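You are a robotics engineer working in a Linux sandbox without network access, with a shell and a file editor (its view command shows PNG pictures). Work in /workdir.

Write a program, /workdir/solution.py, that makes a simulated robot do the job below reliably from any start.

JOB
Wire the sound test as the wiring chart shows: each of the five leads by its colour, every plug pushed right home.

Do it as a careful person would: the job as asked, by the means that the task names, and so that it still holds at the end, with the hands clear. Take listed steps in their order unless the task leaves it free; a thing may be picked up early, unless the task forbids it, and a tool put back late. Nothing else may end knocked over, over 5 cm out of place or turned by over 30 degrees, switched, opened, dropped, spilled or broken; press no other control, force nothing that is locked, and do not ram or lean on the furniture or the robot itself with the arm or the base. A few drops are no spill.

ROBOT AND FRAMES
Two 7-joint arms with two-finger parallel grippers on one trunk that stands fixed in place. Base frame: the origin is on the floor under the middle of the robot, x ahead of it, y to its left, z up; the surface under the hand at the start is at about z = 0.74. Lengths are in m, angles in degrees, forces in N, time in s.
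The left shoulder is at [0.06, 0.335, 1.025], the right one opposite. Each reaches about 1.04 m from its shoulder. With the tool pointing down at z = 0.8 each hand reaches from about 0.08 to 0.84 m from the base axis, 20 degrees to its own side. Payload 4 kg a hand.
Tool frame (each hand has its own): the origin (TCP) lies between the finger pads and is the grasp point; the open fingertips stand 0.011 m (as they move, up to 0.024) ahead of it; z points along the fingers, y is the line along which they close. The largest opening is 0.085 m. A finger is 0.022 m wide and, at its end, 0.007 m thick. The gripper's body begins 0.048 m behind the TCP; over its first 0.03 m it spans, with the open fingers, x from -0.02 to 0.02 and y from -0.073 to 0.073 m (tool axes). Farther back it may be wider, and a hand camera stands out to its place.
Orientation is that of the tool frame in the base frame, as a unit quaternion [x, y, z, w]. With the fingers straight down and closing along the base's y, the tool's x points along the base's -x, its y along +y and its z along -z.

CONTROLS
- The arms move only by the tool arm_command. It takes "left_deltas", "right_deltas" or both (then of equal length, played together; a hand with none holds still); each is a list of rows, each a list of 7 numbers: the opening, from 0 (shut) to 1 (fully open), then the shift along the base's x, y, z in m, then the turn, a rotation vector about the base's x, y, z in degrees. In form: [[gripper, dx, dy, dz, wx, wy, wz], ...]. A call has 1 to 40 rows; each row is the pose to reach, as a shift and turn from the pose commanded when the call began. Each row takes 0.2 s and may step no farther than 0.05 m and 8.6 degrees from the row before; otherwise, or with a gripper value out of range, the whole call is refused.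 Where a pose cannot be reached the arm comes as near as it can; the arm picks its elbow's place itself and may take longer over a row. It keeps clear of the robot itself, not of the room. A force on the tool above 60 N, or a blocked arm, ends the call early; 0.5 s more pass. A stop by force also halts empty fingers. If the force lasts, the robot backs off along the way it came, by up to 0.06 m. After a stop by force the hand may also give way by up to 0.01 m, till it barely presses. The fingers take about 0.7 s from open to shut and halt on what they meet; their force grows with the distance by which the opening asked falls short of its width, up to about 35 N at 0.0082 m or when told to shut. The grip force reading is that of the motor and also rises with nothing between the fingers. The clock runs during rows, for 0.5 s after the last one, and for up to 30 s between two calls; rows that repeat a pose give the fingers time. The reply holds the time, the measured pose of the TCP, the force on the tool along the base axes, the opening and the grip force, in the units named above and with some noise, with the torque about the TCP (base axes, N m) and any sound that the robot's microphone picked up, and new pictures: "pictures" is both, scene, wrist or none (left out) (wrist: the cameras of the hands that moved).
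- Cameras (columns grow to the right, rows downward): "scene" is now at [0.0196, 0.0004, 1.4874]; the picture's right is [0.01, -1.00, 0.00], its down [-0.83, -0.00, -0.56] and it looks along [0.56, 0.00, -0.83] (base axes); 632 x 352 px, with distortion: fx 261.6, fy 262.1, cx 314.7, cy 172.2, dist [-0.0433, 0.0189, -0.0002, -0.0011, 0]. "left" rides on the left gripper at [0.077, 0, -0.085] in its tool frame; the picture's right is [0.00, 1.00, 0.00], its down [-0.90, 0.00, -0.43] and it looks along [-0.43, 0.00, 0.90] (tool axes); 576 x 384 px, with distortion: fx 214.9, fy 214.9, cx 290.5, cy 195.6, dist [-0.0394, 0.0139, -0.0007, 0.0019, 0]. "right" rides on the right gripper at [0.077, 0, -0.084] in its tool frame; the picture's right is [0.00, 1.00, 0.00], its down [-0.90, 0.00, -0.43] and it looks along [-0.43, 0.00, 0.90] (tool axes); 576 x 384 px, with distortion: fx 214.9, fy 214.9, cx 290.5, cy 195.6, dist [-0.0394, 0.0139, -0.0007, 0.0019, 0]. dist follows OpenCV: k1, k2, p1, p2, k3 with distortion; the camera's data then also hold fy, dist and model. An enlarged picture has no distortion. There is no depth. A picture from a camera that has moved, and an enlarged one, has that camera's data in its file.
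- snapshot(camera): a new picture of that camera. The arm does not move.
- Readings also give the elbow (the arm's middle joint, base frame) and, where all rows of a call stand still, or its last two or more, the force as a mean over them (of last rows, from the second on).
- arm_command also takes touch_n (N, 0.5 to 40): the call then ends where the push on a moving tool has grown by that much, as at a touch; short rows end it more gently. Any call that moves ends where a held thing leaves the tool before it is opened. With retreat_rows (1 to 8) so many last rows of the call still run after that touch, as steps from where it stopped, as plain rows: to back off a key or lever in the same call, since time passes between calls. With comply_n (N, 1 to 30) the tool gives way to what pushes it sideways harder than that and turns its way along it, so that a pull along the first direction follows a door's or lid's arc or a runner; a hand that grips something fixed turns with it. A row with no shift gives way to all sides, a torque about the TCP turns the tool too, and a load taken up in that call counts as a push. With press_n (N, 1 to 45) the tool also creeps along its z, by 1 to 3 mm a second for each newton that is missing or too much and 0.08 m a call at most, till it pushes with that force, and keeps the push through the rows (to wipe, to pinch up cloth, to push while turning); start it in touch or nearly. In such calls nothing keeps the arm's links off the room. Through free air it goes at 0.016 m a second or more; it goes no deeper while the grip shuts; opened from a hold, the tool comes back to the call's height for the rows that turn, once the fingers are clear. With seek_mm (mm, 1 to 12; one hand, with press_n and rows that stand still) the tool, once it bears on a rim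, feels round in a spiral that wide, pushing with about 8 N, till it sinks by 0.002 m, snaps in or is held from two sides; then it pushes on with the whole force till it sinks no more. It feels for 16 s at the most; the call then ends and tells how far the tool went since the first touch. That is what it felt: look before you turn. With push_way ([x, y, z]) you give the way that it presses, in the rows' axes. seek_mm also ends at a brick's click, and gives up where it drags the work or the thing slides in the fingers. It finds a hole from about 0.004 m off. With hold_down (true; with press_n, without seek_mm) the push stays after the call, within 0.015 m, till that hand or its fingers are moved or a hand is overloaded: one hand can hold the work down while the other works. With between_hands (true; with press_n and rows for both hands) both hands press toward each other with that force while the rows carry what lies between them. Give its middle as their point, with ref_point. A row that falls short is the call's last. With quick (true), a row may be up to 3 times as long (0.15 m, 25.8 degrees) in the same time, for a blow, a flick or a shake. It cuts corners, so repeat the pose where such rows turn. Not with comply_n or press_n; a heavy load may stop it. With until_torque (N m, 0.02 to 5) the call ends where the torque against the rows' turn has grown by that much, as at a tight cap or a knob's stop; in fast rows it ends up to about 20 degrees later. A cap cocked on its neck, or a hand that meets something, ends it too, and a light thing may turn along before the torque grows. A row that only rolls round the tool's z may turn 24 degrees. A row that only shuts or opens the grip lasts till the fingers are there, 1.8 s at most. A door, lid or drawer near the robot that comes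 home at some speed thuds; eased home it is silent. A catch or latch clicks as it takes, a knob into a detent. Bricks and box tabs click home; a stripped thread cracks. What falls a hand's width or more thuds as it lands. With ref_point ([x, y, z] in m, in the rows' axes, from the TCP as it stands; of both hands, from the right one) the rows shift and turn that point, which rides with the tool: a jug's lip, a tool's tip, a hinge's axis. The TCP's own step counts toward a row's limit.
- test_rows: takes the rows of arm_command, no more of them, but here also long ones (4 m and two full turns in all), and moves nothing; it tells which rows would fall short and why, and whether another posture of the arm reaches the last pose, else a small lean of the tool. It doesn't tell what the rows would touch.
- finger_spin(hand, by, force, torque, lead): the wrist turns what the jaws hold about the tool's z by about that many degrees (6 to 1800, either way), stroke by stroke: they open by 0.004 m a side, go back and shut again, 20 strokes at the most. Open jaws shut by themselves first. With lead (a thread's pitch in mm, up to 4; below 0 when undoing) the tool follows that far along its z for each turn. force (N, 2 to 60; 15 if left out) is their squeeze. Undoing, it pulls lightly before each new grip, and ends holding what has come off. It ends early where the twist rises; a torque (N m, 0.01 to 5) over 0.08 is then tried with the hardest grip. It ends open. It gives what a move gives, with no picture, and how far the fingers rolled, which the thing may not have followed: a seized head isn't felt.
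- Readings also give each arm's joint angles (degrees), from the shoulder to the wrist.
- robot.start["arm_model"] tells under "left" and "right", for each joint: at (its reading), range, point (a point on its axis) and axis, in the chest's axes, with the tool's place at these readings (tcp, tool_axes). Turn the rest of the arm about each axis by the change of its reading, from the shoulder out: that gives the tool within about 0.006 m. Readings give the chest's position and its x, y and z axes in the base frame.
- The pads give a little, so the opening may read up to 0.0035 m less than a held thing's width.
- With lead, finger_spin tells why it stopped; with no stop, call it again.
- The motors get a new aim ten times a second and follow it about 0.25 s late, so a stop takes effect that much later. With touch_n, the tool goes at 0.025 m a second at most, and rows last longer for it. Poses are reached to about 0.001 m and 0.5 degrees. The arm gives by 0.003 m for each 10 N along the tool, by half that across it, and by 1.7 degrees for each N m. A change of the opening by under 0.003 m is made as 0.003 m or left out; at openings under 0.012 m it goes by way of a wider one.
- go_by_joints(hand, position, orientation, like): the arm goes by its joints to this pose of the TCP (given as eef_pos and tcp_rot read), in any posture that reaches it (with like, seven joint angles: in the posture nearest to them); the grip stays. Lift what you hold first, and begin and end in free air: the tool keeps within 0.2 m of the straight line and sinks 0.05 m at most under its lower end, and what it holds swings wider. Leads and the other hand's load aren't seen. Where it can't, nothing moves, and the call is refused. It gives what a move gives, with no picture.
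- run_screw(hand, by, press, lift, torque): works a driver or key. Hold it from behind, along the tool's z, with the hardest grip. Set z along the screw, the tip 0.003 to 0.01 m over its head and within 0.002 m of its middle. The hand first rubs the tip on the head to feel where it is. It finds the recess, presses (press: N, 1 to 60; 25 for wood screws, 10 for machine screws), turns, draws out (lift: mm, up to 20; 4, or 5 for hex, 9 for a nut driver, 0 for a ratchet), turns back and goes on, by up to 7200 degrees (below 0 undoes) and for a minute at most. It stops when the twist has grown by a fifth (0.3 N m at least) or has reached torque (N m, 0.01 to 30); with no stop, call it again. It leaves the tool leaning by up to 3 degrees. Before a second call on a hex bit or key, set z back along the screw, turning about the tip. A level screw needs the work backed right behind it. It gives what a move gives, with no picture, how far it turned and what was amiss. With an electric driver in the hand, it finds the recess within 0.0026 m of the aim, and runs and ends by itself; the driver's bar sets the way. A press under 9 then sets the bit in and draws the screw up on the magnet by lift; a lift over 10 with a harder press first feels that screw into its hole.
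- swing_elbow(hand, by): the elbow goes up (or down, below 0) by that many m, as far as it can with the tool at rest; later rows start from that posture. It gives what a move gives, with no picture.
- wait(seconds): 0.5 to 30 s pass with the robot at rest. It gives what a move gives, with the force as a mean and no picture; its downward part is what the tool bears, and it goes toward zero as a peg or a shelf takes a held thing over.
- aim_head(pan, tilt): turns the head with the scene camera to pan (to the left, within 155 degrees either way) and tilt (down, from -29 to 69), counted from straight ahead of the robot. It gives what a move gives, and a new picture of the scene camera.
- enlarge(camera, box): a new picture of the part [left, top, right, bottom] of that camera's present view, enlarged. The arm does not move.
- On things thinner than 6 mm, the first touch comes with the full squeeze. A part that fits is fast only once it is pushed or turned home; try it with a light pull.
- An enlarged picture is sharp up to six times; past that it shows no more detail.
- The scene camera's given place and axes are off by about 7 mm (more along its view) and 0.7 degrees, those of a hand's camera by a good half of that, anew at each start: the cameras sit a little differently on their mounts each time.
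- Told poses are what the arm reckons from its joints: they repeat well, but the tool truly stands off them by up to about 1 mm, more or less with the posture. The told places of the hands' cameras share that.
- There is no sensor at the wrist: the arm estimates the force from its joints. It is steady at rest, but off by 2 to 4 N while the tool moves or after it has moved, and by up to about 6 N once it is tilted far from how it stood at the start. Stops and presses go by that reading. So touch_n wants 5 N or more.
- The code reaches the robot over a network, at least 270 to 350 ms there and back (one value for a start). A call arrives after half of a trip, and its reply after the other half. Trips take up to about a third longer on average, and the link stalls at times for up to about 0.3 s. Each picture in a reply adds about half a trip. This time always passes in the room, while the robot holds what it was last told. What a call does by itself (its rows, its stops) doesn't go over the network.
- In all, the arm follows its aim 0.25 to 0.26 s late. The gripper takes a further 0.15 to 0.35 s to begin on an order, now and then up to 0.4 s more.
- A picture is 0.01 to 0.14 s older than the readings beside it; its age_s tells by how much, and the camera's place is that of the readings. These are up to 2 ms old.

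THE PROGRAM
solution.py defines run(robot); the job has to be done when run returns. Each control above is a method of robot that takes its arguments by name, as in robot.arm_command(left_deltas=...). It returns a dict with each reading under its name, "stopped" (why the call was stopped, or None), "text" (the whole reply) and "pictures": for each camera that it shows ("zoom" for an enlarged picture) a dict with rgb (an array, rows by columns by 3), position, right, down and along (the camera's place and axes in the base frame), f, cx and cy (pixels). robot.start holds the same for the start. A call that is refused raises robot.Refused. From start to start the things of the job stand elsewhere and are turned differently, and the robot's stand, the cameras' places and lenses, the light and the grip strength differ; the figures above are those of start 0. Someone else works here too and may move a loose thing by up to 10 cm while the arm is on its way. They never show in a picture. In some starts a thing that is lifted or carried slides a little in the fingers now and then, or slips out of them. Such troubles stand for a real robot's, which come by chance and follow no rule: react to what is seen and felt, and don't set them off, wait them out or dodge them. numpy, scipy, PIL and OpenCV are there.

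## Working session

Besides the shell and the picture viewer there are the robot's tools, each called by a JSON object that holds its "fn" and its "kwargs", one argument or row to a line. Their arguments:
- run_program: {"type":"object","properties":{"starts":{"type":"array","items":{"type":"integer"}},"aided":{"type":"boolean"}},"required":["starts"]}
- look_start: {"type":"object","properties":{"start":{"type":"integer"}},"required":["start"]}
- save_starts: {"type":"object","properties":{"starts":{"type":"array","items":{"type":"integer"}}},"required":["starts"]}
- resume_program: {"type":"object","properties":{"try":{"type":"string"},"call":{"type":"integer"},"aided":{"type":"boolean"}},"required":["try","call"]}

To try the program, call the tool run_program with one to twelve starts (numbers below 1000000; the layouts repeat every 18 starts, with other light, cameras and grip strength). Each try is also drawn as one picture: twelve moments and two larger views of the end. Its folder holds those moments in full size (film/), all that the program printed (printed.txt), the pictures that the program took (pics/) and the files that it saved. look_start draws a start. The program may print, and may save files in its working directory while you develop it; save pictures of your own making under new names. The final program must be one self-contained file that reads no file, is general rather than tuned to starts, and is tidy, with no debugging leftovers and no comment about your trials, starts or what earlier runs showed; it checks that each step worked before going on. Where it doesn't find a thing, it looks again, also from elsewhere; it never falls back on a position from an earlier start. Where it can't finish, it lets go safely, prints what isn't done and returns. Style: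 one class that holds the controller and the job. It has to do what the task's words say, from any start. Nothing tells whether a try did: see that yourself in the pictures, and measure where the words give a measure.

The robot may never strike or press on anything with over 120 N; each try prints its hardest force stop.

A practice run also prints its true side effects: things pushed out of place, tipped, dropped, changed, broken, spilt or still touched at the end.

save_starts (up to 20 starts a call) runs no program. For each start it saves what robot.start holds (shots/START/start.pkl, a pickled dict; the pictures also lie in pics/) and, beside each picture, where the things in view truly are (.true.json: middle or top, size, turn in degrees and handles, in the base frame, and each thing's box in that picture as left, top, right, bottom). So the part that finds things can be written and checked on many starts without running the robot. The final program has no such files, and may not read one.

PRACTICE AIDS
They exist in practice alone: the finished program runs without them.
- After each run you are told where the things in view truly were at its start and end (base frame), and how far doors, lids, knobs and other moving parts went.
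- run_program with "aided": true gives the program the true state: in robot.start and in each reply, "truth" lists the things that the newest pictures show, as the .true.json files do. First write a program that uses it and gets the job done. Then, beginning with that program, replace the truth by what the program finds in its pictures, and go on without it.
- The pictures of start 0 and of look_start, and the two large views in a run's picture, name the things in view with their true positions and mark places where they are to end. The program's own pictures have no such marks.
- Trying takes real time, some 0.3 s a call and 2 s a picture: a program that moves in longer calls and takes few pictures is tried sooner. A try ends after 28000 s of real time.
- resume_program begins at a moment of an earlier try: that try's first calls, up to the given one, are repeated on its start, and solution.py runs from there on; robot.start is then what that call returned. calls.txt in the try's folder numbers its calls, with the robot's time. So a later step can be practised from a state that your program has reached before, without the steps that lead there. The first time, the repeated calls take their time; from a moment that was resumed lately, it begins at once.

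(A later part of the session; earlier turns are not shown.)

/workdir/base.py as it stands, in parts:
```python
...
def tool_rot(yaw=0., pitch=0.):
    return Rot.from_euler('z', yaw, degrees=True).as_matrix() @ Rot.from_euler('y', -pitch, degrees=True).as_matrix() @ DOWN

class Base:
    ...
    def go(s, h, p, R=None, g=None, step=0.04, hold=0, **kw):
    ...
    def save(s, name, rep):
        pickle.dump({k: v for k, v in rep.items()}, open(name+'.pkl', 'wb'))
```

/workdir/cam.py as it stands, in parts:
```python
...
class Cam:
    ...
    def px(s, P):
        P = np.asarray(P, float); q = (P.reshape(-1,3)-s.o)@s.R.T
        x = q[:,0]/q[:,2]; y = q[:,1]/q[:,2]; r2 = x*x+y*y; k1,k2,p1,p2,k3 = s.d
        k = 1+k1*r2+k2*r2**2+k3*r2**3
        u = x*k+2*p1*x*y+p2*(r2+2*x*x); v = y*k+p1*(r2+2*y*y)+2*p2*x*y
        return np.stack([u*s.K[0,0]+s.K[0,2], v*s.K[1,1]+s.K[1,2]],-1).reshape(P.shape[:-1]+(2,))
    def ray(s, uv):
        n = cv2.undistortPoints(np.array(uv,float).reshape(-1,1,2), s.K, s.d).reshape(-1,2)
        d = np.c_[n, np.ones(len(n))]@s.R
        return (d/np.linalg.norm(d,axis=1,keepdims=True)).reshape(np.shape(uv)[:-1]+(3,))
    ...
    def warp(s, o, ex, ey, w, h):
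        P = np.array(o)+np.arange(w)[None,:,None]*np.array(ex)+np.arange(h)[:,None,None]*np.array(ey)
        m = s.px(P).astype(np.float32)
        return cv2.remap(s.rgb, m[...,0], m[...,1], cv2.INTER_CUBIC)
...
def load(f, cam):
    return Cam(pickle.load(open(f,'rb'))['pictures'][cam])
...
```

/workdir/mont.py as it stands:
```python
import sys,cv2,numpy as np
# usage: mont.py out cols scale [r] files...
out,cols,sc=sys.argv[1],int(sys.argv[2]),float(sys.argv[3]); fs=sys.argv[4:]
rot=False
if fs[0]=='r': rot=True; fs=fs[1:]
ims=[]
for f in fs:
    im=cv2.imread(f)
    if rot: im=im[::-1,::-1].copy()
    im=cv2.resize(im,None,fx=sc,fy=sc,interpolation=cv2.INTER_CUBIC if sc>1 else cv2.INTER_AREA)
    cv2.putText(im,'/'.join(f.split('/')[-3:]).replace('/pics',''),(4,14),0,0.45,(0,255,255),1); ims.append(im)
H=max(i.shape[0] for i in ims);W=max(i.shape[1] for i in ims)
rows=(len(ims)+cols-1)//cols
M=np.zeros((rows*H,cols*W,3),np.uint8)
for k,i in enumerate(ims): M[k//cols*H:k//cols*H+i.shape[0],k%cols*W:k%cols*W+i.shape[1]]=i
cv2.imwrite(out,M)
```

View /workdir/tmp/m0.png

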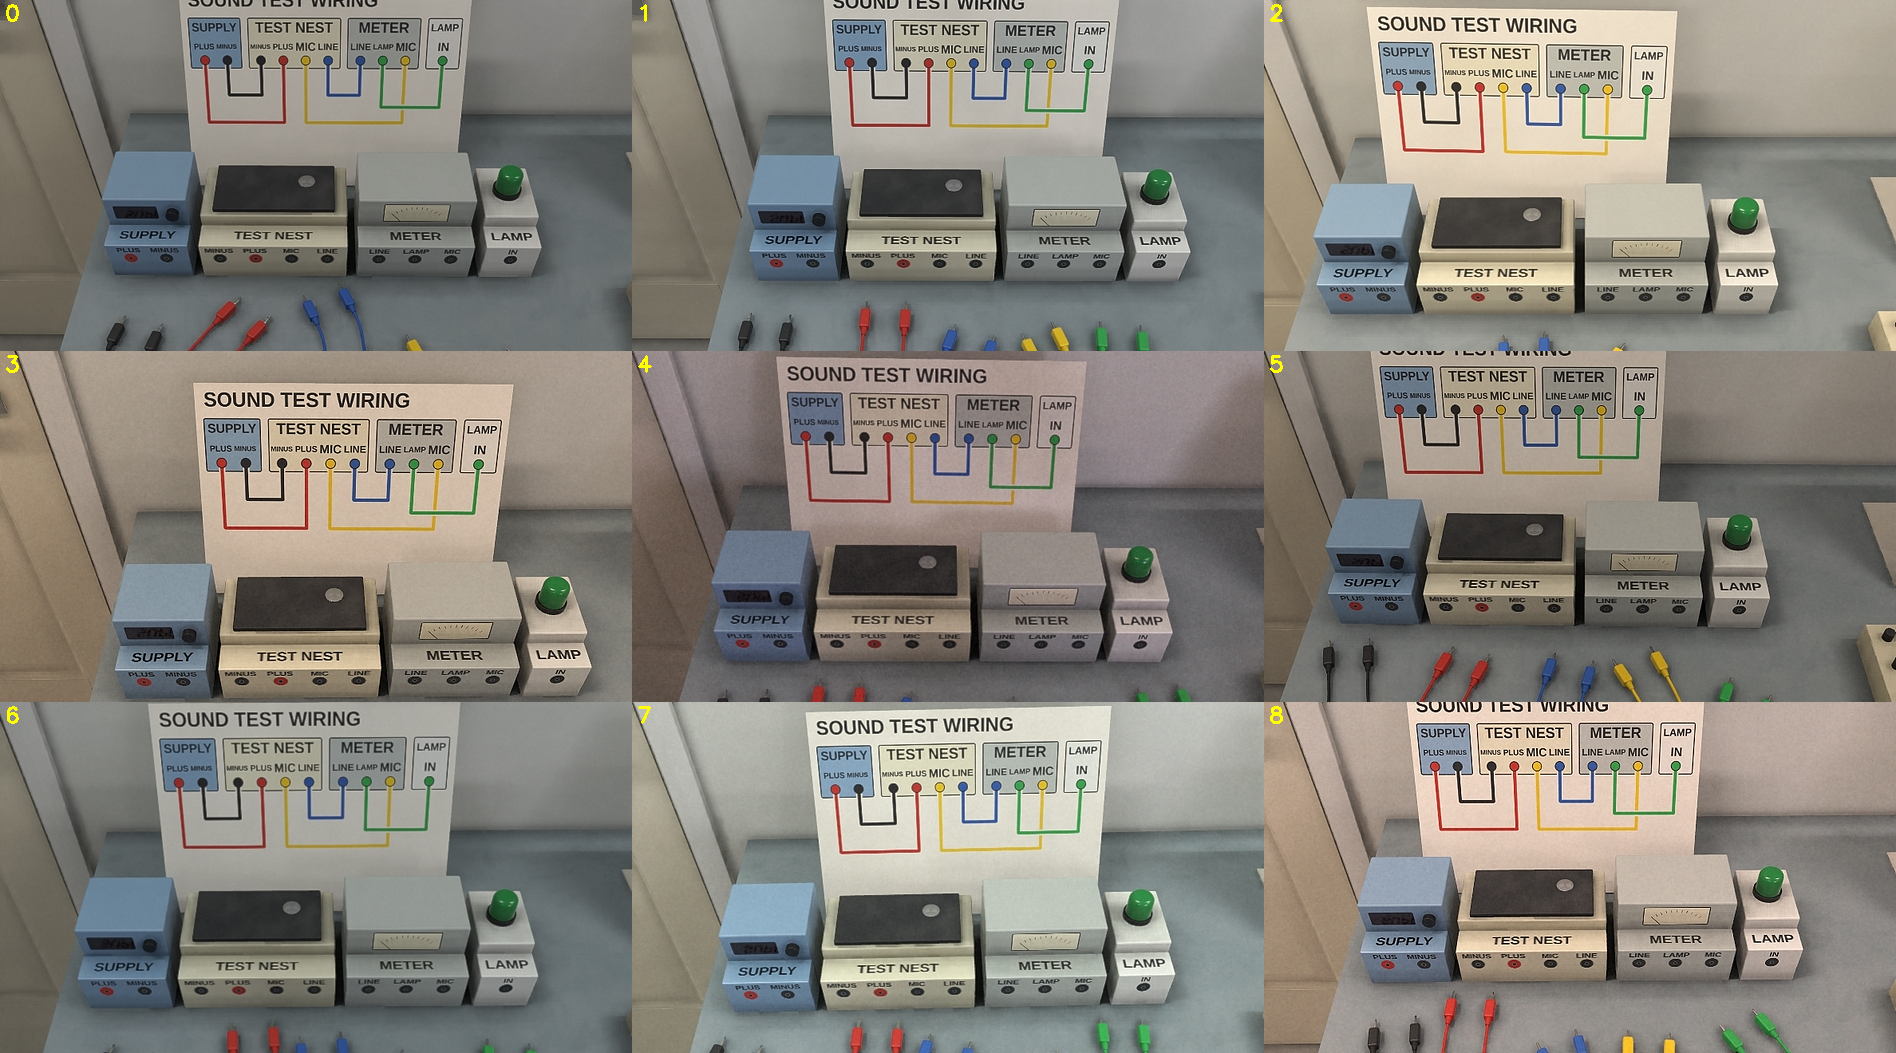

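View /workdir/tmp/m1.png

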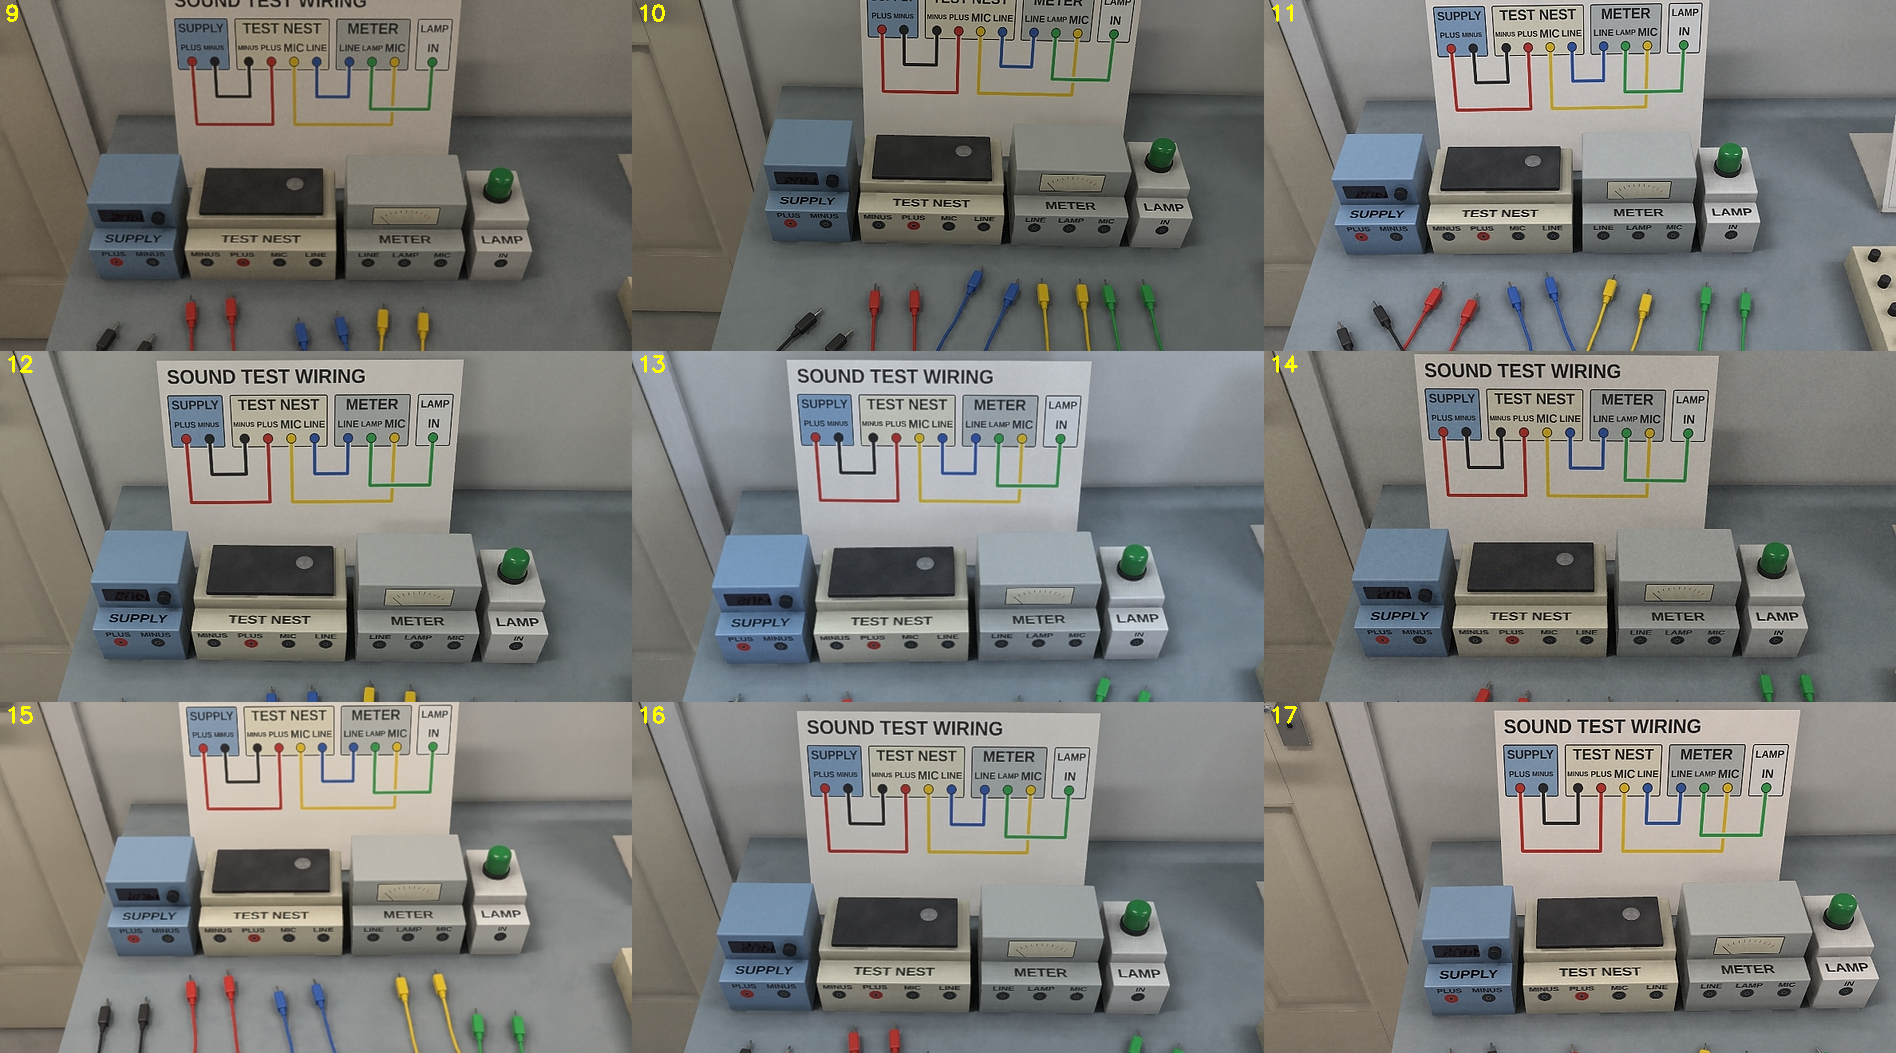

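```bash
cd /workdir
cat > t_row.py <<'EOF'
from cam import *
import glob,time
OFF = -np.array([0,.05,.122,.172,.222,.272,.344,.394,.444,.526])
def find_row(c, z=0.78):
    res=0.002; xs=np.arange(0.40,0.90,res); ys=np.arange(-0.62,0.62,res)
    X,Y=np.meshgrid(xs,ys,indexing='ij'); P=np.stack([X,Y,np.full_like(X,z)],-1)
    L=cv2.GaussianBlur(np.log(c.rgb.astype(np.float32)+8),(0,0),0.6)
    def smp(off):
        m=c.px(P+off).astype(np.float32); return cv2.remap(L,m[...,0],m[...,1],cv2.INTER_LINEAR,borderMode=cv2.BORDER_REPLICATE)
    inn=np.mean([smp([0,.005*np.cos(a),.005*np.sin(a)]) for a in np.arange(6)*np.pi/3],0)
    out=np.array([smp([0,.015*np.cos(a),-.017*np.sin(a)]) for a in np.arange(5)*np.pi/4])
    dark=np.clip(out[...,1].min(0)-inn[...,1],-.2,.5)
    best=(-9,)
    for yaw in np.arange(-20,20.1,0.5):
        a=np.radians(yaw); S=0
        for o in OFF-OFF.mean():
            M=np.float32([[1,0,o*np.cos(a)/res],[0,1,-o*np.sin(a)/res]])
            S=S+cv2.warpAffine(dark,M,dark.shape[::-1],flags=cv2.INTER_LINEAR|cv2.WARP_INVERSE_MAP,borderValue=-.2)
        i,j=np.unravel_index(S.argmax(),S.shape)
        if S[i,j]/10>best[0]: best=(S[i,j]/10,xs[i],ys[j],yaw)
    return best
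if __name__=='__main__':
  for s in range(18):
    d=glob.glob(f'runs/00[34]_start{s}')[0]
    t=time.time(); print(s,np.round(find_row(load(d+'/instr.pkl','zoom')),3),np.round(find_row(load(d+'/full.pkl','scene')),3),round(time.time()-t,1))
EOF
python3 t_row.py
```

```text
0 [ 0.5    0.628  0.002 -0.5  ] [ 0.49   0.63   0.004 -0.5  ] 0.6
1 [ 0.5    0.62  -0.018 -0.5  ] [ 0.499  0.622 -0.016  0.   ] 0.6
2 [0.5   0.562 0.054 0.   ] [0.473 0.564 0.058 0.   ] 0.6
3 [ 0.5    0.508 -0.036  0.   ] [ 0.48   0.51  -0.034  0.   ] 0.6
4 [0.5   0.57  0.018 0.   ] [0.457 0.572 0.02  0.   ] 0.6
5 [ 0.497  0.628  0.058 -1.   ] [ 0.482  0.63   0.058 -1.   ] 0.6
6 [0.475 0.578 0.022 0.5  ] [0.354 0.58  0.022 0.5  ] 0.6
7 [0.5   0.574 0.012 1.   ] [0.49  0.576 0.014 1.5  ] 0.6
8 [0.5   0.626 0.01  0.   ] [0.481 0.626 0.012 0.5  ] 0.6
9 [ 0.5    0.622  0.022 -0.5  ] [ 0.484  0.622  0.022 -0.5  ] 0.6
10 [ 0.462  0.688 -0.03  -1.5  ] [ 0.444  0.688 -0.03  -1.   ] 0.6
11 [0.5   0.67  0.056 0.   ] [0.477 0.674 0.06  0.5  ] 0.6
12 [ 0.5    0.568  0.008 -1.   ] [ 0.496  0.57   0.01  -1.   ] 0.6
13 [0.5  0.57 0.02 0.5 ] [0.493 0.572 0.022 1.   ] 0.6
14 [ 0.5    0.578  0.012 -0.5  ] [0.5   0.578 0.012 0.   ] 0.6
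15 [0.5   0.672 0.01  0.   ] [0.485 0.676 0.01  0.5  ] 0.6
16 [ 0.5    0.57   0.016 -0.5  ] [ 0.489  0.57   0.018 -0.5  ] 0.7
17 [ 0.5    0.568 -0.082  1.   ] [ 0.498  0.57  -0.082  1.5  ] 0.6
```

```bash
cd /workdir; (cat base.py cam.py; sed -n '3,/^if __name__/p' t_row.py | head -n -1) > solution.py; cat >> solution.py <<'EOF'

def box(cam, P):
    uv = cam.px(np.array(P)); h, w = cam.rgb.shape[:2]
    return [int(max(0,uv[:,0].min())), int(max(0,uv[:,1].min())), int(min(w,uv[:,0].max())), int(min(h,uv[:,1].max()))]
def run(robot):
    b = Base(robot)
    park = {'left': np.array([0.36,0.40,1.0]), 'right': np.array([0.36,-0.40,1.0])}
    for h in park: b.go(h, park[h], tool_rot())
    r = robot.aim_head(pan=0, tilt=50); b.save('full', r); c = Cam(r['pictures']['scene'])
    sc, x0, y0, yaw = find_row(c); pickle.dump((x0,y0,yaw), open('row.pkl','wb'))
    for h, sg in (('left',1),('right',-1)):
        T = np.array([x0, y0+sg*0.11, 0.78])
        for k,(yw, pt, roll, d, z, dy) in enumerate([(0,15,0,.10,.86,0),(0,15,0,.06,.81,0),(35,20,0,.11,.83,0),(35,5,0,.11,.83,0),(0,0,0,.11,.82,0),(-35,5,0,.11,.83,0),(-35,25,0,.11,.83,0),(0,35,0,.08,.83,0),(0,20,25,.08,.84,0),(0,20,-25,.08,.84,0),(0,15,0,.08,.82,.09),(0,15,0,.08,.82,-.09)]):
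            yw*=sg
            hd = np.array([np.cos(np.radians(yw)), np.sin(np.radians(yw)), 0])
            p = T - d*hd; p[2] = z; p[1]+=dy*sg
            R = Rot.from_rotvec(hd*roll*sg, degrees=True).as_matrix() @ tool_rot(yw, pt)
            r = b.go(h, p, R, pictures='wrist', hold=2); b.save(f'{h}{k}', r)
            print(h,k,r['t'],np.round(np.array(r[h+'_eef_pos'])-p,4), r[h+'_joint angles'], r['stopped'])
        b.go(h, park[h], tool_rot())
EOF
```

```text
(no output)
```

{"fn": "run_program", "kwargs": {
  "starts": [0,3,10,6]
}}

```text
start 0: the program ran to its end; ended at 74 s after 29 calls; force stops 0; side effects: none; picture: runs/005_start0/film.png
truly, at the start (base frame, m): red lead middle [0.44, 0.183, 0.743]; red plug middle [0.557, 0.132, 0.747], turned -126.0 degrees; red plug middle [0.525, 0.088, 0.747], turned -126.0 degrees; black lead middle [0.393, 0.28, 0.743]; black plug middle [0.519, 0.277, 0.747], turned -103.0 degrees; black plug middle [0.507, 0.225, 0.747], turned -103.0 degrees; yellow lead middle [0.371, -0.142, 0.743]; yellow plug middle [0.474, -0.07, 0.747], turned -67.0 degrees; yellow plug middle [0.494, -0.12, 0.747], turned -67.0 degrees; blue lead middle [0.45, -0.031, 0.743]; blue plug middle [0.558, 0.019, 0.747], turned -67.0 degrees; blue plug middle [0.58, -0.031, 0.747], turned -67.0 degrees; green lead middle [0.361, -0.302, 0.743]; green plug middle [0.447, -0.21, 0.747], turned -56.0 degrees; green plug middle [0.477, -0.255, 0.747], turned -56.0 degrees; pressure peg middle [0.438, -0.45, 0.769], turned -90.0 degrees
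truly, at the end (base frame, m): red lead middle [0.44, 0.183, 0.743]; red plug middle [0.557, 0.132, 0.747], turned -126.0 degrees; red plug middle [0.525, 0.088, 0.747], turned -126.0 degrees; black lead middle [0.393, 0.28, 0.743]; black plug middle [0.519, 0.277, 0.747], turned -103.0 degrees; black plug middle [0.507, 0.225, 0.747], turned -103.0 degrees; yellow lead middle [0.371, -0.142, 0.743]; yellow plug middle [0.474, -0.07, 0.747], turned -67.0 degrees; yellow plug middle [0.494, -0.12, 0.747], turned -67.0 degrees; blue lead middle [0.45, -0.031, 0.743]; blue plug middle [0.558, 0.019, 0.747], turned -67.0 degrees; blue plug middle [0.58, -0.031, 0.747], turned -67.0 degrees; green lead middle [0.361, -0.302, 0.743]; green plug middle [0.447, -0.21, 0.747], turned -56.0 degrees; green plug middle [0.477, -0.255, 0.747], turned -56.0 degrees; pressure peg middle [0.438, -0.45, 0.769], turned -90.0 degrees
left 0 11.6 [-0.0001 -0.0002 -0.0002] [1.4, 40.0, -42.8, 101.7, 51.8, 45.7, 108.7] None
left 1 13.4 [-0.0002 -0.0002 -0.0003] [3.1, 47.5, -38.5, 97.0, 56.3, 42.7, 108.6] None
left 2 16.0 [ 0.     -0.0008 -0.0002] [24.7, 46.7, -27.5, 88.4, 49.8, 55.9, 69.4] None
left 3 17.9 [0.0002 0.0003 0.0001] [12.9, 50.0, -36.5, 81.8, 37.9, 59.0, 85.4] None
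left 4 20.3 [0.0004 0.0002 0.0002] [-1.5, 51.2, -47.3, 90.1, 42.4, 58.1, 121.7] None
left 5 22.7 [ 0.     -0.0003  0.0002] [-15.7, 51.5, -56.4, 96.3, 51.1, 55.3, 156.5] None
left 6 24.8 [-0.0001 -0.0005 -0.0001] [-21.4, 42.9, -48.8, 116.6, 74.4, 21.9, 134.6] None
left 7 27.8 [ 0.0005 -0.0001 -0.0003] [5.6, 44.1, -42.0, 117.8, 102.5, 45.5, 57.5] None
left 8 30.1 [ 0.0003 -0.0002 -0.0003] [17.8, 52.2, -41.5, 90.1, 67.8, 74.1, 99.0] None
left 9 33.0 [ 0.0001 -0.0003  0.    ] [-21.5, 47.8, -53.8, 114.0, 78.2, 18.4, 90.9] None
left 10 35.2 [ 0.0006 -0.0004  0.0003] [-16.0, 47.5, -52.4, 106.9, 67.1, 45.2, 107.0] None
left 11 37.7 [-0.     -0.0001 -0.0002] [8.9, 53.9, -50.4, 89.9, 64.0, 55.8, 97.7] None
right 0 44.4 [-0.0002  0.0004 -0.0003] [3.8, 39.6, -40.9, 101.1, 50.8, 45.3, 108.5] None
right 1 46.2 [-0.0001 -0.0007 -0.0007] [5.2, 47.2, -36.7, 96.5, 55.2, 42.2, 108.5] None
right 2 48.7 [-0.0004 -0.0001 -0.0002] [26.6, 46.9, -25.7, 87.3, 48.4, 56.1, 69.9] None
right 3 50.5 [-0.0003  0.      0.0003] [14.7, 49.9, -34.9, 81.0, 36.8, 58.9, 85.9] None
right 4 53.0 [-0.0001 -0.0003 -0.0003] [0.3, 50.8, -45.7, 89.6, 41.2, 57.7, 121.5] None
right 5 55.5 [-0.0001 -0.0003 -0.0003] [-14.1, 51.2, -55.1, 95.6, 49.8, 55.1, 156.8] None
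right 6 57.6 [-0.0002 -0.0002 -0.0002] [-20.0, 42.8, -48.4, 116.5, 75.3, 22.0, 132.6] None
right 7 60.5 [-0.0003  0.0001 -0.0001] [7.1, 44.4, -41.8, 117.2, 101.9, 46.2, 57.4] None
right 8 62.9 [-0.0003 -0.0003  0.0003] [18.6, 52.5, -41.6, 89.4, 67.9, 74.5, 98.8] None
right 9 65.8 [-0.0007 -0.      0.0005] [-20.1, 47.6, -53.4, 113.8, 79.3, 18.6, 88.4] None
right 10 68.0 [-0.0009  0.0001 -0.0004] [-14.7, 47.5, -52.1, 106.8, 67.4, 45.3, 105.7] None
right 11 70.5 [-0.0005 -0.0002  0.0002] [9.6, 54.7, -51.2, 89.0, 64.7, 57.0, 97.0] None

start 3: the program ran to its end; ended at 71 s after 29 calls; force stops 0; side effects: none; picture: runs/005_start3/film.png
truly, at the start (base frame, m): red lead middle [0.318, 0.09, 0.743]; red plug middle [0.437, 0.133, 0.747], turned -77.0 degrees; red plug middle [0.444, 0.08, 0.747], turned -86.0 degrees; black lead middle [0.33, 0.163, 0.744]; black plug middle [0.42, 0.253, 0.747], turned -57.0 degrees; black plug middle [0.447, 0.207, 0.747], turned -59.0 degrees; yellow lead middle [0.303, -0.11, 0.743]; yellow plug middle [0.428, -0.113, 0.747], turned -104.0 degrees; yellow plug middle [0.415, -0.166, 0.747], turned -104.0 degrees; blue lead middle [0.293, -0.001, 0.743]; blue plug middle [0.42, 0.008, 0.747], turned -95.0 degrees; blue plug middle [0.408, -0.043, 0.747], turned -103.0 degrees; green lead middle [0.354, -0.385, 0.743]; green plug middle [0.441, -0.295, 0.747], turned -57.0 degrees; green plug middle [0.471, -0.34, 0.747], turned -57.0 degrees; pressure peg middle [0.476, -0.5, 0.769], turned -90.0 degrees
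truly, at the end (base frame, m): red lead middle [0.318, 0.09, 0.743]; red plug middle [0.437, 0.133, 0.747], turned -77.0 degrees; red plug middle [0.444, 0.08, 0.747], turned -86.0 degrees; black lead middle [0.33, 0.163, 0.744]; black plug middle [0.42, 0.253, 0.747], turned -57.0 degrees; black plug middle [0.447, 0.207, 0.747], turned -59.0 degrees; yellow lead middle [0.303, -0.11, 0.743]; yellow plug middle [0.428, -0.113, 0.747], turned -104.0 degrees; yellow plug middle [0.415, -0.166, 0.747], turned -104.0 degrees; blue lead middle [0.293, -0.001, 0.743]; blue plug middle [0.42, 0.008, 0.747], turned -95.0 degrees; blue plug middle [0.408, -0.043, 0.747], turned -103.0 degrees; green lead middle [0.354, -0.385, 0.743]; green plug middle [0.441, -0.295, 0.747], turned -57.0 degrees; green plug middle [0.471, -0.34, 0.747], turned -57.0 degrees; pressure peg middle [0.338, -0.5, 0.769], turned -90.0 degrees
left 0 10.6 [-0.0001 -0.001  -0.0001] [13.6, 31.7, -41.4, 116.0, 52.7, 41.3, 90.0] None
left 1 12.4 [-0.     -0.     -0.0002] [15.1, 39.4, -35.1, 113.2, 60.6, 36.7, 87.4] None
left 2 14.8 [-0.0007 -0.0005 -0.0004] [36.4, 41.7, -27.6, 99.8, 48.7, 55.0, 53.3] None
left 3 16.5 [ 0.0005 -0.0002  0.0003] [21.6, 43.0, -36.7, 97.1, 37.7, 52.4, 69.8] None
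left 4 18.9 [-0.0002 -0.0003  0.0002] [5.3, 43.7, -48.4, 107.5, 43.0, 49.0, 104.2] None
left 5 21.3 [-0.0001  0.      0.0006] [-11.0, 43.0, -58.0, 115.3, 53.3, 46.4, 137.6] None
left 6 24.0 [-0.0001 -0.0004 -0.0002] [-6.3, 31.5, -41.1, 135.3, 110.6, 17.3, 81.4] None
left 7 26.4 [-0.0004 -0.0003 -0.0002] [20.0, 42.0, -46.3, 128.9, 98.8, 56.3, 38.9] None
left 8 28.6 [-0.0004 -0.0003  0.0002] [25.8, 49.9, -47.6, 101.4, 65.1, 77.9, 81.4] None
left 9 31.5 [-0.      0.0001 -0.0001] [-16.5, 45.5, -62.6, 132.3, 113.3, 29.5, 42.0] None
left 10 33.9 [ 0.0001 -0.0009  0.0004] [-7.2, 39.0, -52.2, 124.8, 73.3, 40.2, 82.4] None
left 11 36.2 [-0.0006 -0.0003  0.0002] [18.4, 48.8, -51.3, 102.9, 66.1, 54.6, 77.8] None
right 0 42.6 [-0.0003 -0.0005  0.    ] [-3.1, 30.6, -50.9, 123.3, 58.4, 39.8, 91.2] None
right 1 44.3 [-0.0001 -0.0005 -0.0001] [0.8, 38.9, -42.7, 120.2, 68.7, 36.2, 86.5] None
right 2 46.7 [-0.0001 -0.0001 -0.0002] [24.2, 39.3, -35.9, 110.1, 56.6, 53.0, 49.1] None
right 3 48.5 [ 0.0002 -0.0003  0.0002] [8.5, 41.5, -45.0, 106.2, 44.5, 50.4, 68.0] None
right 4 50.9 [-0.0001  0.0003 -0.0004] [-8.1, 44.2, -56.0, 114.3, 49.7, 49.5, 103.9] None
right 5 53.3 [-0.0001 -0.0003  0.    ] [-25.7, 46.2, -66.7, 119.7, 59.4, 50.1, 139.7] None
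right 6 55.7 [-0.0004 -0.      0.0003] [-32.0, 38.7, -59.9, 138.6, 105.8, 25.1, 99.0] None
right 7 58.2 [-0.0001 -0.0008  0.0002] [-0.2, 51.5, -66.3, 138.0, 105.8, 71.6, 40.5] None
right 8 60.4 [-0.0002 -0.0003  0.0001] [11.6, 53.0, -61.1, 111.9, 73.5, 83.3, 75.4] None
right 9 63.2 [-0.0001 -0.0001  0.0006] [-35.4, 58.6, -80.0, 136.1, 105.8, 42.6, 61.1] None
right 10 65.4 [-0.0003 -0.      0.    ] [-28.6, 49.9, -72.1, 129.7, 83.3, 54.0, 82.8] None
right 11 67.8 [-0.0001 -0.0001  0.    ] [2.5, 54.8, -68.1, 112.4, 77.8, 63.4, 72.0] None

start 10: the program ran to its end; ended at 73 s after 29 calls; force stops 0; side effects: none; picture: runs/005_start10/film.png
truly, at the start (base frame, m): red lead middle [0.442, 0.064, 0.743]; red plug middle [0.565, 0.094, 0.747], turned -88.0 degrees; red plug middle [0.566, 0.04, 0.747], turned -88.0 degrees; black lead middle [0.411, 0.232, 0.743]; black plug middle [0.526, 0.18, 0.747], turned -126.0 degrees; black plug middle [0.494, 0.137, 0.747], turned -127.0 degrees; yellow lead middle [0.458, -0.163, 0.743]; yellow plug middle [0.58, -0.136, 0.747], turned -90.0 degrees; yellow plug middle [0.581, -0.19, 0.747], turned -90.0 degrees; blue lead middle [0.479, -0.019, 0.743]; blue plug middle [0.602, -0.043, 0.747], turned -113.0 degrees; blue plug middle [0.581, -0.093, 0.747], turned -113.0 degrees; green lead middle [0.459, -0.258, 0.743]; green plug middle [0.58, -0.226, 0.747], turned -88.0 degrees; green plug middle [0.582, -0.28, 0.747], turned -88.0 degrees
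truly, at the end (base frame, m): red lead middle [0.442, 0.064, 0.743]; red plug middle [0.565, 0.094, 0.747], turned -88.0 degrees; red plug middle [0.566, 0.04, 0.747], turned -88.0 degrees; black lead middle [0.411, 0.232, 0.743]; black plug middle [0.526, 0.18, 0.747], turned -126.0 degrees; black plug middle [0.494, 0.137, 0.747], turned -127.0 degrees; yellow lead middle [0.458, -0.163, 0.743]; yellow plug middle [0.58, -0.136, 0.747], turned -90.0 degrees; yellow plug middle [0.581, -0.19, 0.747], turned -90.0 degrees; blue lead middle [0.479, -0.019, 0.743]; blue plug middle [0.602, -0.043, 0.747], turned -113.0 degrees; blue plug middle [0.581, -0.093, 0.747], turned -113.0 degrees; green lead middle [0.459, -0.258, 0.743]; green plug middle [0.58, -0.226, 0.747], turned -88.0 degrees; green plug middle [0.582, -0.28, 0.747], turned -88.0 degrees; pressure peg middle [0.488, -0.5, 0.769], turned -90.0 degrees
left 0 10.8 [-0.0002 -0.0006 -0.0001] [5.9, 46.3, -41.0, 87.6, 49.5, 51.6, 114.9] None
left 1 12.6 [0.0001 0.0001 0.    ] [6.9, 53.7, -38.1, 81.9, 52.3, 49.3, 116.6] None
left 2 15.0 [-0.0001 -0.0005  0.0004] [26.6, 53.5, -26.3, 72.2, 47.0, 62.1, 78.1] None
left 3 16.8 [-0.0001 -0.0006  0.0003] [17.3, 57.0, -34.7, 64.3, 36.4, 66.9, 92.1] None
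left 4 19.2 [-0.0002  0.0001  0.0003] [4.4, 56.6, -44.5, 74.4, 40.3, 64.8, 127.4] None
left 5 21.6 [0.0001 0.0001 0.0001] [-8.8, 56.4, -53.9, 81.8, 49.1, 61.1, 162.0] None
left 6 23.6 [-0.0002 -0.0001  0.    ] [-17.6, 50.1, -52.4, 104.0, 68.9, 30.8, 142.3] None
left 7 26.4 [0.0002 0.0001 0.0006] [29.8, 40.7, -6.1, 106.0, 84.3, 22.5, 69.3] None
left 8 28.8 [ 0.0005 -0.0002  0.    ] [30.7, 52.4, -17.9, 75.4, 51.5, 65.9, 115.3] None
left 9 31.6 [ 0.0005 -0.0003  0.0002] [-9.0, 46.7, -39.8, 101.5, 42.2, 15.2, 123.1] None
left 10 33.8 [-0.0004 -0.0003 -0.0007] [-0.3, 45.5, -31.6, 94.1, 46.3, 39.2, 124.4] None
left 11 36.2 [-0.0004 -0.0006 -0.0004] [20.7, 53.7, -30.5, 74.4, 44.4, 51.8, 115.4] None
right 0 43.3 [0.0002 0.0004 0.0001] [-6.1, 47.4, -50.5, 93.0, 56.9, 53.0, 114.1] None
right 1 45.2 [ 0.0002 -0.      0.0005] [-4.0, 54.6, -46.7, 87.3, 60.4, 50.6, 115.5] None
right 2 48.4 [ 0.0003 -0.0003 -0.0004] [15.4, 52.1, -36.3, 81.5, 56.7, 61.1, 73.8] None
right 3 50.2 [ 0.0004 -0.0002  0.    ] [6.5, 56.6, -44.5, 72.1, 44.8, 66.4, 89.8] None
right 4 52.6 [ 0.0001 -0.0005 -0.0002] [-6.2, 57.9, -53.4, 80.0, 48.1, 66.2, 126.3] None
right 5 55.0 [ 0.0005 -0.0001 -0.0001] [-18.9, 59.2, -62.5, 85.4, 56.3, 64.3, 162.4] None
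right 6 57.0 [ 0.0005 -0.0006  0.0002] [-29.8, 54.3, -61.5, 106.2, 74.2, 35.6, 145.9] None
right 7 59.8 [0.0002 0.0002 0.0003] [-4.1, 49.5, -48.2, 110.8, 102.4, 46.9, 69.7] None
right 8 62.1 [ 0.0004 -0.0006 -0.0004] [11.6, 55.6, -44.2, 83.7, 71.7, 74.9, 106.4] None
right 9 64.9 [-0.0001 -0.0009 -0.0001] [-27.6, 56.9, -62.4, 103.9, 71.1, 28.9, 107.4] None
right 10 67.0 [ 0.0002 -0.0003 -0.0002] [-20.4, 54.2, -56.9, 97.0, 68.2, 51.5, 115.8] None
right 11 69.5 [-0.0002 -0.0002 -0.0002] [3.8, 58.7, -54.2, 82.3, 66.1, 59.7, 105.9] None

start 6: the program ran to its end; ended at 71 s after 29 calls; force stops 0; side effects: none; picture: runs/005_start6/film.png
truly, at the start (base frame, m): red lead middle [0.394, 0.065, 0.743]; red plug middle [0.515, 0.103, 0.747], turned -85.0 degrees; red plug middle [0.52, 0.049, 0.747], turned -85.0 degrees; black lead middle [0.356, 0.268, 0.743]; black plug middle [0.483, 0.263, 0.747], turned -104.0 degrees; black plug middle [0.469, 0.211, 0.747], turned -104.0 degrees; yellow lead middle [0.351, -0.082, 0.744]; yellow plug middle [0.475, -0.109, 0.747], turned -113.0 degrees; yellow plug middle [0.45, -0.157, 0.747], turned -115.0 degrees; blue lead middle [0.375, -0.029, 0.744]; blue plug middle [0.493, 0.012, 0.747], turned -83.0 degrees; blue plug middle [0.501, -0.041, 0.747], turned -86.0 degrees; green lead middle [0.363, -0.238, 0.743]; green plug middle [0.488, -0.229, 0.747], turned -98.0 degrees; green plug middle [0.481, -0.282, 0.747], turned -98.0 degrees; pressure peg middle [0.434, -0.45, 0.769], turned -90.0 degrees
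truly, at the end (base frame, m): red lead middle [0.394, 0.065, 0.743]; red plug middle [0.515, 0.103, 0.747], turned -85.0 degrees; red plug middle [0.52, 0.049, 0.747], turned -85.0 degrees; black lead middle [0.356, 0.268, 0.743]; black plug middle [0.483, 0.263, 0.747], turned -104.0 degrees; black plug middle [0.469, 0.211, 0.747], turned -104.0 degrees; yellow lead middle [0.351, -0.082, 0.744]; yellow plug middle [0.475, -0.109, 0.747], turned -113.0 degrees; yellow plug middle [0.45, -0.157, 0.747], turned -115.0 degrees; blue lead middle [0.375, -0.029, 0.744]; blue plug middle [0.493, 0.012, 0.747], turned -83.0 degrees; blue plug middle [0.501, -0.041, 0.747], turned -86.0 degrees; green lead middle [0.363, -0.238, 0.743]; green plug middle [0.488, -0.229, 0.747], turned -98.0 degrees; green plug middle [0.481, -0.282, 0.747], turned -98.0 degrees; pressure peg middle [0.388, -0.45, 0.769], turned -90.0 degrees
left 0 10.2 [-0.0004 -0.0001  0.0001] [0.6, 34.3, -42.8, 112.1, 52.5, 40.8, 103.9] None
left 1 12.0 [-0.      0.0003 -0.0004] [3.0, 42.2, -36.9, 108.1, 59.1, 37.1, 101.9] None
left 2 14.4 [-0.0003 -0.      0.    ] [25.8, 41.6, -27.1, 99.6, 50.9, 51.5, 62.5] None
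left 3 16.2 [ 0.0001 -0.      0.0002] [12.0, 44.5, -36.7, 93.9, 38.2, 53.0, 80.2] None
left 4 18.5 [ 0.0002 -0.      0.0004] [-4.3, 46.3, -48.3, 101.8, 42.9, 52.1, 116.6] None
left 5 20.9 [-0.0001  0.      0.0001] [-19.7, 47.3, -58.0, 107.0, 52.2, 50.8, 152.2] None
left 6 23.0 [-0.0008  0.      0.0003] [-19.4, 35.0, -41.0, 126.9, 85.6, 12.3, 120.8] None
left 7 25.9 [ 0.0001 -0.0004 -0.0001] [1.1, 45.4, -52.1, 127.2, 106.0, 54.7, 50.3] None
left 8 28.2 [-0.0004 -0.0001 -0.0003] [14.7, 50.3, -48.1, 101.2, 70.5, 75.2, 89.5] None
left 9 30.9 [-0.      0.0001 -0.0001] [-27.9, 47.8, -61.1, 124.2, 96.9, 22.3, 71.8] None
left 10 33.1 [-0.0002 -0.0004 -0.0002] [-21.8, 46.0, -58.4, 117.5, 74.1, 45.1, 97.5] None
left 11 35.5 [-0.0005 -0.0003  0.0003] [5.8, 52.0, -55.9, 100.8, 69.3, 56.0, 87.4] None
right 0 41.9 [-0.0002  0.0003  0.    ] [7.2, 36.6, -42.2, 107.5, 52.3, 44.2, 99.9] None
right 1 43.6 [-0.0004 -0.0007 -0.0001] [8.6, 44.1, -37.2, 103.8, 58.0, 40.5, 99.0] None
right 2 46.0 [-0.0002 -0.0001 -0.0002] [30.2, 44.7, -27.5, 93.0, 49.6, 55.8, 62.1] None
right 3 47.8 [-0.0002 -0.0006 -0.0001] [17.2, 47.1, -36.6, 88.3, 38.1, 56.2, 78.1] None
right 4 50.1 [-0.0002 -0.0004  0.0006] [1.7, 48.0, -47.9, 97.7, 42.7, 54.2, 113.4] None
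right 5 52.5 [-0.0001 -0.0001 -0.0004] [-13.1, 48.1, -57.1, 104.6, 52.3, 51.5, 147.5] None
right 6 54.7 [-0.0001 -0.      0.0006] [-11.9, 36.0, -41.4, 124.8, 86.9, 16.2, 113.2] None
right 7 57.4 [-0.0002 -0.0007 -0.0003] [11.5, 44.0, -45.2, 122.3, 101.1, 52.1, 49.8] None
right 8 59.6 [-0.0003 -0.0003  0.0003] [21.2, 51.7, -45.3, 94.7, 67.5, 76.8, 90.6] None
right 9 62.4 [-0.0003 -0.0002  0.0004] [-17.9, 45.2, -55.4, 121.9, 97.7, 20.2, 64.6] None
right 10 64.7 [-0.0007 -0.0004  0.    ] [-12.7, 44.9, -54.1, 114.7, 70.8, 44.7, 95.1] None
right 11 67.1 [-0.0002 -0.     -0.0002] [13.1, 52.7, -52.1, 94.8, 66.0, 56.8, 88.5] None
```

```bash
cd /workdir; cat > t_cal.py <<'EOF'
from cam import *
import glob,time,sys
from scipy.optimize import least_squares
from scipy.spatial.transform import Rotation as Rot
from scipy.ndimage import map_coordinates, gaussian_filter, gaussian_filter1d
OFF = -np.array([0,.05,.122,.172,.222,.272,.344,.394,.444,.526])
def disc(c, P, lat, search=0.010):
    res=0.0004; n=int((search+0.015)/res); up=np.array([0,0,1.])
    q=(P-c.o)@c.R.T
    if q[2]<0.05: return None
    uv=c.px(P+np.array([[0,a*.012,b*.012] for a in(-1,1) for b in(-1,1)])); h,w=c.rgb.shape[:2]
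    if uv.min()<0 or uv[:,0].max()>w-1 or uv[:,1].max()>h-1: return None
    G=c.warp(P-n*res*(lat+up),lat*res,up*res,2*n+1,2*n+1)[...,1].astype(np.float32)
    L=np.log(G+8)
    k=int(0.0125/res); r=np.hypot(*np.mgrid[-k:k+1,-k:k+1])*res
    T=(r>0.009).astype(np.float32); M=((r>0.004)&(r<0.0125)).astype(np.float32)
    S=np.nan_to_num(cv2.matchTemplate(L,T,cv2.TM_CCOEFF_NORMED,mask=M),posinf=0,neginf=0)
    _,sc,_,loc=cv2.minMaxLoc(S); ctr=np.array(loc,float)+k
    ang=np.arange(60)*np.pi/30; D=np.c_[np.cos(ang),np.sin(ang)]; rs=np.arange(0.0062,0.0119,0.0001)/res
    for it in range(2):
        pts=ctr+D[:,None]*rs[:,None]
        prof=map_coordinates(G,[pts[...,1],pts[...,0]],order=1,mode='nearest')
        g=gaussian_filter1d(prof,4,axis=1,order=1,mode='nearest')
        w=np.clip(g-0.5*g.max(1,keepdims=True),0,None)**2
        rr=(w*rs).sum(1)/(w.sum(1)+1e-9)
        A=np.c_[np.ones(60),D]; W=np.ones(60)
        for _ in range(8):
            x=np.linalg.lstsq(A*W[:,None],rr*W,rcond=None)[0]; e=(rr-A@x)*res; W=1/(1+(e/0.0003)**2)
        ctr=ctr+x[1:]
    good=(np.abs(e)<0.0005).mean()
    return P+(ctr-n)@np.array([lat,up])*res, sc, good, x[0]*res
def corr(c, x):
    import copy; d=copy.copy(c); d.o=c.o+c.R.T@x[:3]; d.R=Rot.from_rotvec(x[3:]).as_matrix()@c.R; return d
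def calib(cams, S0, verbose=False):
    x=np.zeros(6); S=S0.copy(); lat=np.array([0,1.,0])
    for it in range(2):
        obs=[]
        for k,c in enumerate(cams):
            cc=corr(c,x)
            for i in range(10):
                if np.linalg.norm(S[i]-c.o)>0.34: continue
                d=disc(cc,S[i],lat,0.014 if it==0 else 0.004)
                if d is None: continue
                if verbose and it==1: print(k,i,np.round((d[0]-S[i])*1000,2),np.round(d[1:3],2),round(d[3]*1000,2))
                if d[1]>0.75 and d[2]>0.75: obs.append((k,i,cc.ray(cc.px(d[0]))@cc.R.T))
        ks=np.array([o[0] for o in obs]); ii=np.array([o[1] for o in obs]); rays=np.array([o[2] for o in obs])
        O=np.array([c.o for c in cams])[ks]; R=np.array([c.R for c in cams])[ks]
        def f(v):
            q=np.einsum('nij,nj->ni',R,v[6:].reshape(10,3)[ii]-O)-v[:3]
            q=q@Rot.from_rotvec(v[3:6]).as_matrix().T
            return np.r_[(np.cross(q,rays)/0.0002).ravel(), v[:3]/0.003, v[3:6]/0.007,(v[6:]-S0.ravel())/0.02]
        r=least_squares(f,np.r_[x,S.ravel()],loss='soft_l1',x_scale=0.001); x=r.x[:6]; S=r.x[6:].reshape(10,3)
    return x,S,np.sqrt((r.fun[:len(obs)*3]**2).sum()/len(obs))*.2,np.bincount(ii,minlength=10)
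if __name__=='__main__':
  np.set_printoptions(linewidth=200,suppress=True)
  for s in (0,3,10,6):
    d=f'runs/005_start{s}/'; x0,y0,yaw=pickle.load(open(d+'row.pkl','rb'))
    S0=np.c_[np.full(10,x0),y0+OFF-OFF.mean(),np.full(10,.78)]
    for h in ('left','right'):
        cams=[load(d+f'{h}{k}.pkl',h) for k in range(12)]
        for sub in (range(12),[0,1,2,5,7],[1,3,6,8,9]):
            x,S,rms,cnt=calib([cams[k] for k in sub],S0)
            print(s,h,np.round(x[:3]*1000,1),np.round(np.degrees(x[3:]),2),round(rms,2),cnt, np.round(S[3 if h=='left' else 6]*1000,1))
            if len(sub)==12: ok=cnt>2; print('    x',np.round(S[ok,0]*1000,1),'dy',np.round(np.diff(S[ok,1])*1000,1),'z',np.round(S[ok,2]*1000,1))
EOF
python3 t_cal.py
```

```text
0 left [ 0.9  0.9 -2.8] [-0.01 -0.37  0.03] 0.1 [ 6  8 12 10 10  7  6  4  1  0] [621.6  96.1 780.3]
    x [621.7 621.7 621.6 621.6 621.5 621.5 621.5 622. ] dy [-50.  -75.  -49.9 -50.  -50.1 -72.  -50.6] z [780.5 780.5 780.3 780.3 780.2 780.1 780.  779.7]
0 left [ 1.3  1.  -2.4] [-0.04 -0.32  0.02] 0.08 [4 3 5 5 4 4 4 1 0 0] [621.6  96.2 780.1]
0 left [ 1.5  1.2 -2.3] [ 0.   -0.25 -0.07] 0.06 [3 4 5 5 3 3 3 0 0 0] [621.6  96.2 780.5]
0 right [-2.9 -4.2 -0.5] [ 0.36  0.24 -0.49] 0.24 [ 0  0  0  4  6  7 11 10 10  6] [621.5 -76.5 780.3]
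    x [621.5 621.5 621.6 621.5 621.4 621.4 621.3] dy [-49.8 -49.8 -72.  -50.1 -50.  -83. ] z [780.8 780.6 780.5 780.3 780.1 780.  779.8]
0 right [-2.6 -4.9 -0.5] [ 0.37  0.14 -0.75] 0.08 [0 0 0 2 4 3 5 5 4 4] [621.5 -75.9 779.6]
0 right [-3.9 -4.3 -0.5] [ 0.4  -0.12 -0.64] 0.18 [0 0 0 2 3 2 5 5 3 3] [621.3 -76.3 780.6]
3 left [-0.6 -0.8 -5.9] [ 0.05  0.06 -0.41] 0.24 [ 8  6 10 11  7  9  6  3  1  0] [521.6  45.3 780.3]
    x [521.5 521.7 521.6 521.6 521.7 521.7 521.8 521.5] dy [-49.8 -75.  -49.9 -49.9 -49.9 -71.9 -49.5] z [780.4 780.1 780.3 780.3 780.4 780.3 780.4 780.4]
3 left [-0.8 -1.4 -4.9] [ 0.09  0.14 -0.25] 0.08 [4 2 5 5 1 4 4 0 0 0] [521.7  45.  779.5]
3 left [ 0.1 -1.6 -7. ] [ 0.11  0.24 -0.24] 0.19 [3 2 5 5 2 4 3 0 0 0] [521.5  45.3 780.4]
3 right [-2.6 -2.3 -5.3] [-0.09  0.05  0.07] 0.19 [ 0  1  3  6  9  6 10 11  6  7] [ 520.9 -125.6  780.7]
    x [521.6 521.1 521.1 521.1 520.9 520.9 520.8 520.6] dy [-50.4 -50.1 -50.  -72.  -50.  -49.9 -82.7] z [780.1 780.4 780.5 780.6 780.7 780.7 780.6 781. ]
3 right [-2.5 -2.6 -4.3] [-0.1   0.06  0.1 ] 0.12 [0 0 0 4 4 1 5 5 1 4] [ 520.8 -125.6  779.9]
3 right [-2.9 -2.6 -5.9] [-0.08 -0.04 -0.15] 0.14 [0 0 0 3 4 2 5 5 2 3] [ 520.8 -125.9  780.7]
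10 left [-1.9  1.5  3.2] [-0.16  0.12  0.09] 0.18 [ 7  7 10 12  7  8  0  0  0  0] [672.2  45.1 781.1]
    x [672.5 672.3 672.3 672.2 672.2 672.1] dy [-50.1 -75.  -49.9 -50.  -49.9] z [780.8 780.9 781.  781.1 781.2 781.3]
10 left [-2.4  1.5  2.2] [-0.18  0.05 -0.02] 0.09 [4 1 5 5 3 3 0 0 0 0] [672.2  44.6 781.4]
10 left [-1.8  1.4  3.5] [-0.1   0.05 -0.06] 0.08 [3 3 5 5 2 3 0 0 0 0] [672.3  45.4 780.9]
10 right [-1.7  3.7 14. ] [-0.12 -0.04 -0.03] 0.28 [ 0  0  0  0  7  4 10 12  0  0] [ 671.6 -126.9  780.2]
    x [671.6 671.5 671.6 671.6] dy [-49.9 -72.  -50. ] z [780.2 780.3 780.2 780.2]
10 right [-1.7  1.9 14.3] [-0.01 -0.2   0.02] 0.13 [0 0 0 0 4 1 5 5 0 0] [ 671.2 -126.5  778.7]
10 right [-2.   3.1 12.2] [-0.28 -0.11 -0.19] 0.24 [0 0 0 0 0 2 5 4 0 0] [ 671.4 -127.   779.8]
6 left [ 1.8  0.4 -6.2] [ 0.4   0.09 -0.08] 0.31 [ 8  7 10 12  6  8  6  2  1  0] [572.1  95.9 780.2]
    x [572.4 572.2 572.2 572.1 572.  571.8 571.4] dy [-50.2 -75.  -50.  -50.3 -49.7 -71.6] z [780.3 780.4 780.3 780.2 780.  780.2 780.3]
6 left [ 2.9  0.7 -5.6] [ 0.33  0.03 -0.56] 0.12 [4 2 5 5 2 4 4 1 0 0] [571.9  96.9 779.8]
6 left [ 0.1  1.7 -5.1] [ 0.37 -0.43 -0.4 ] 0.24 [3 3 5 5 2 3 3 0 0 0] [572.1  96.1 780.8]
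6 right [ 3.1 -4.1 -1.6] [-0.09  0.01  0.1 ] 0.15 [ 0  1  5  6  8  7 10 12  7  7] [571.9 -77.6 780.5]
    x [572.4 572.2 572.1 572.1 571.9 571.9 571.7 571.6] dy [-50.2 -50.2 -50.1 -72.  -50.1 -50.  -82.9] z [780.2 780.3 780.5 780.5 780.5 780.6 780.6 780.7]
6 right [ 2.4 -3.6 -1.7] [-0.08 -0.13  0.14] 0.09 [0 0 1 4 4 3 5 5 2 4] [572.1 -77.7 781. ]
6 right [ 2.9 -4.3 -1.5] [-0.07 -0.2  -0.18] 0.08 [0 0 0 3 3 2 5 5 3 4] [571.7 -77.4 780.6]
```

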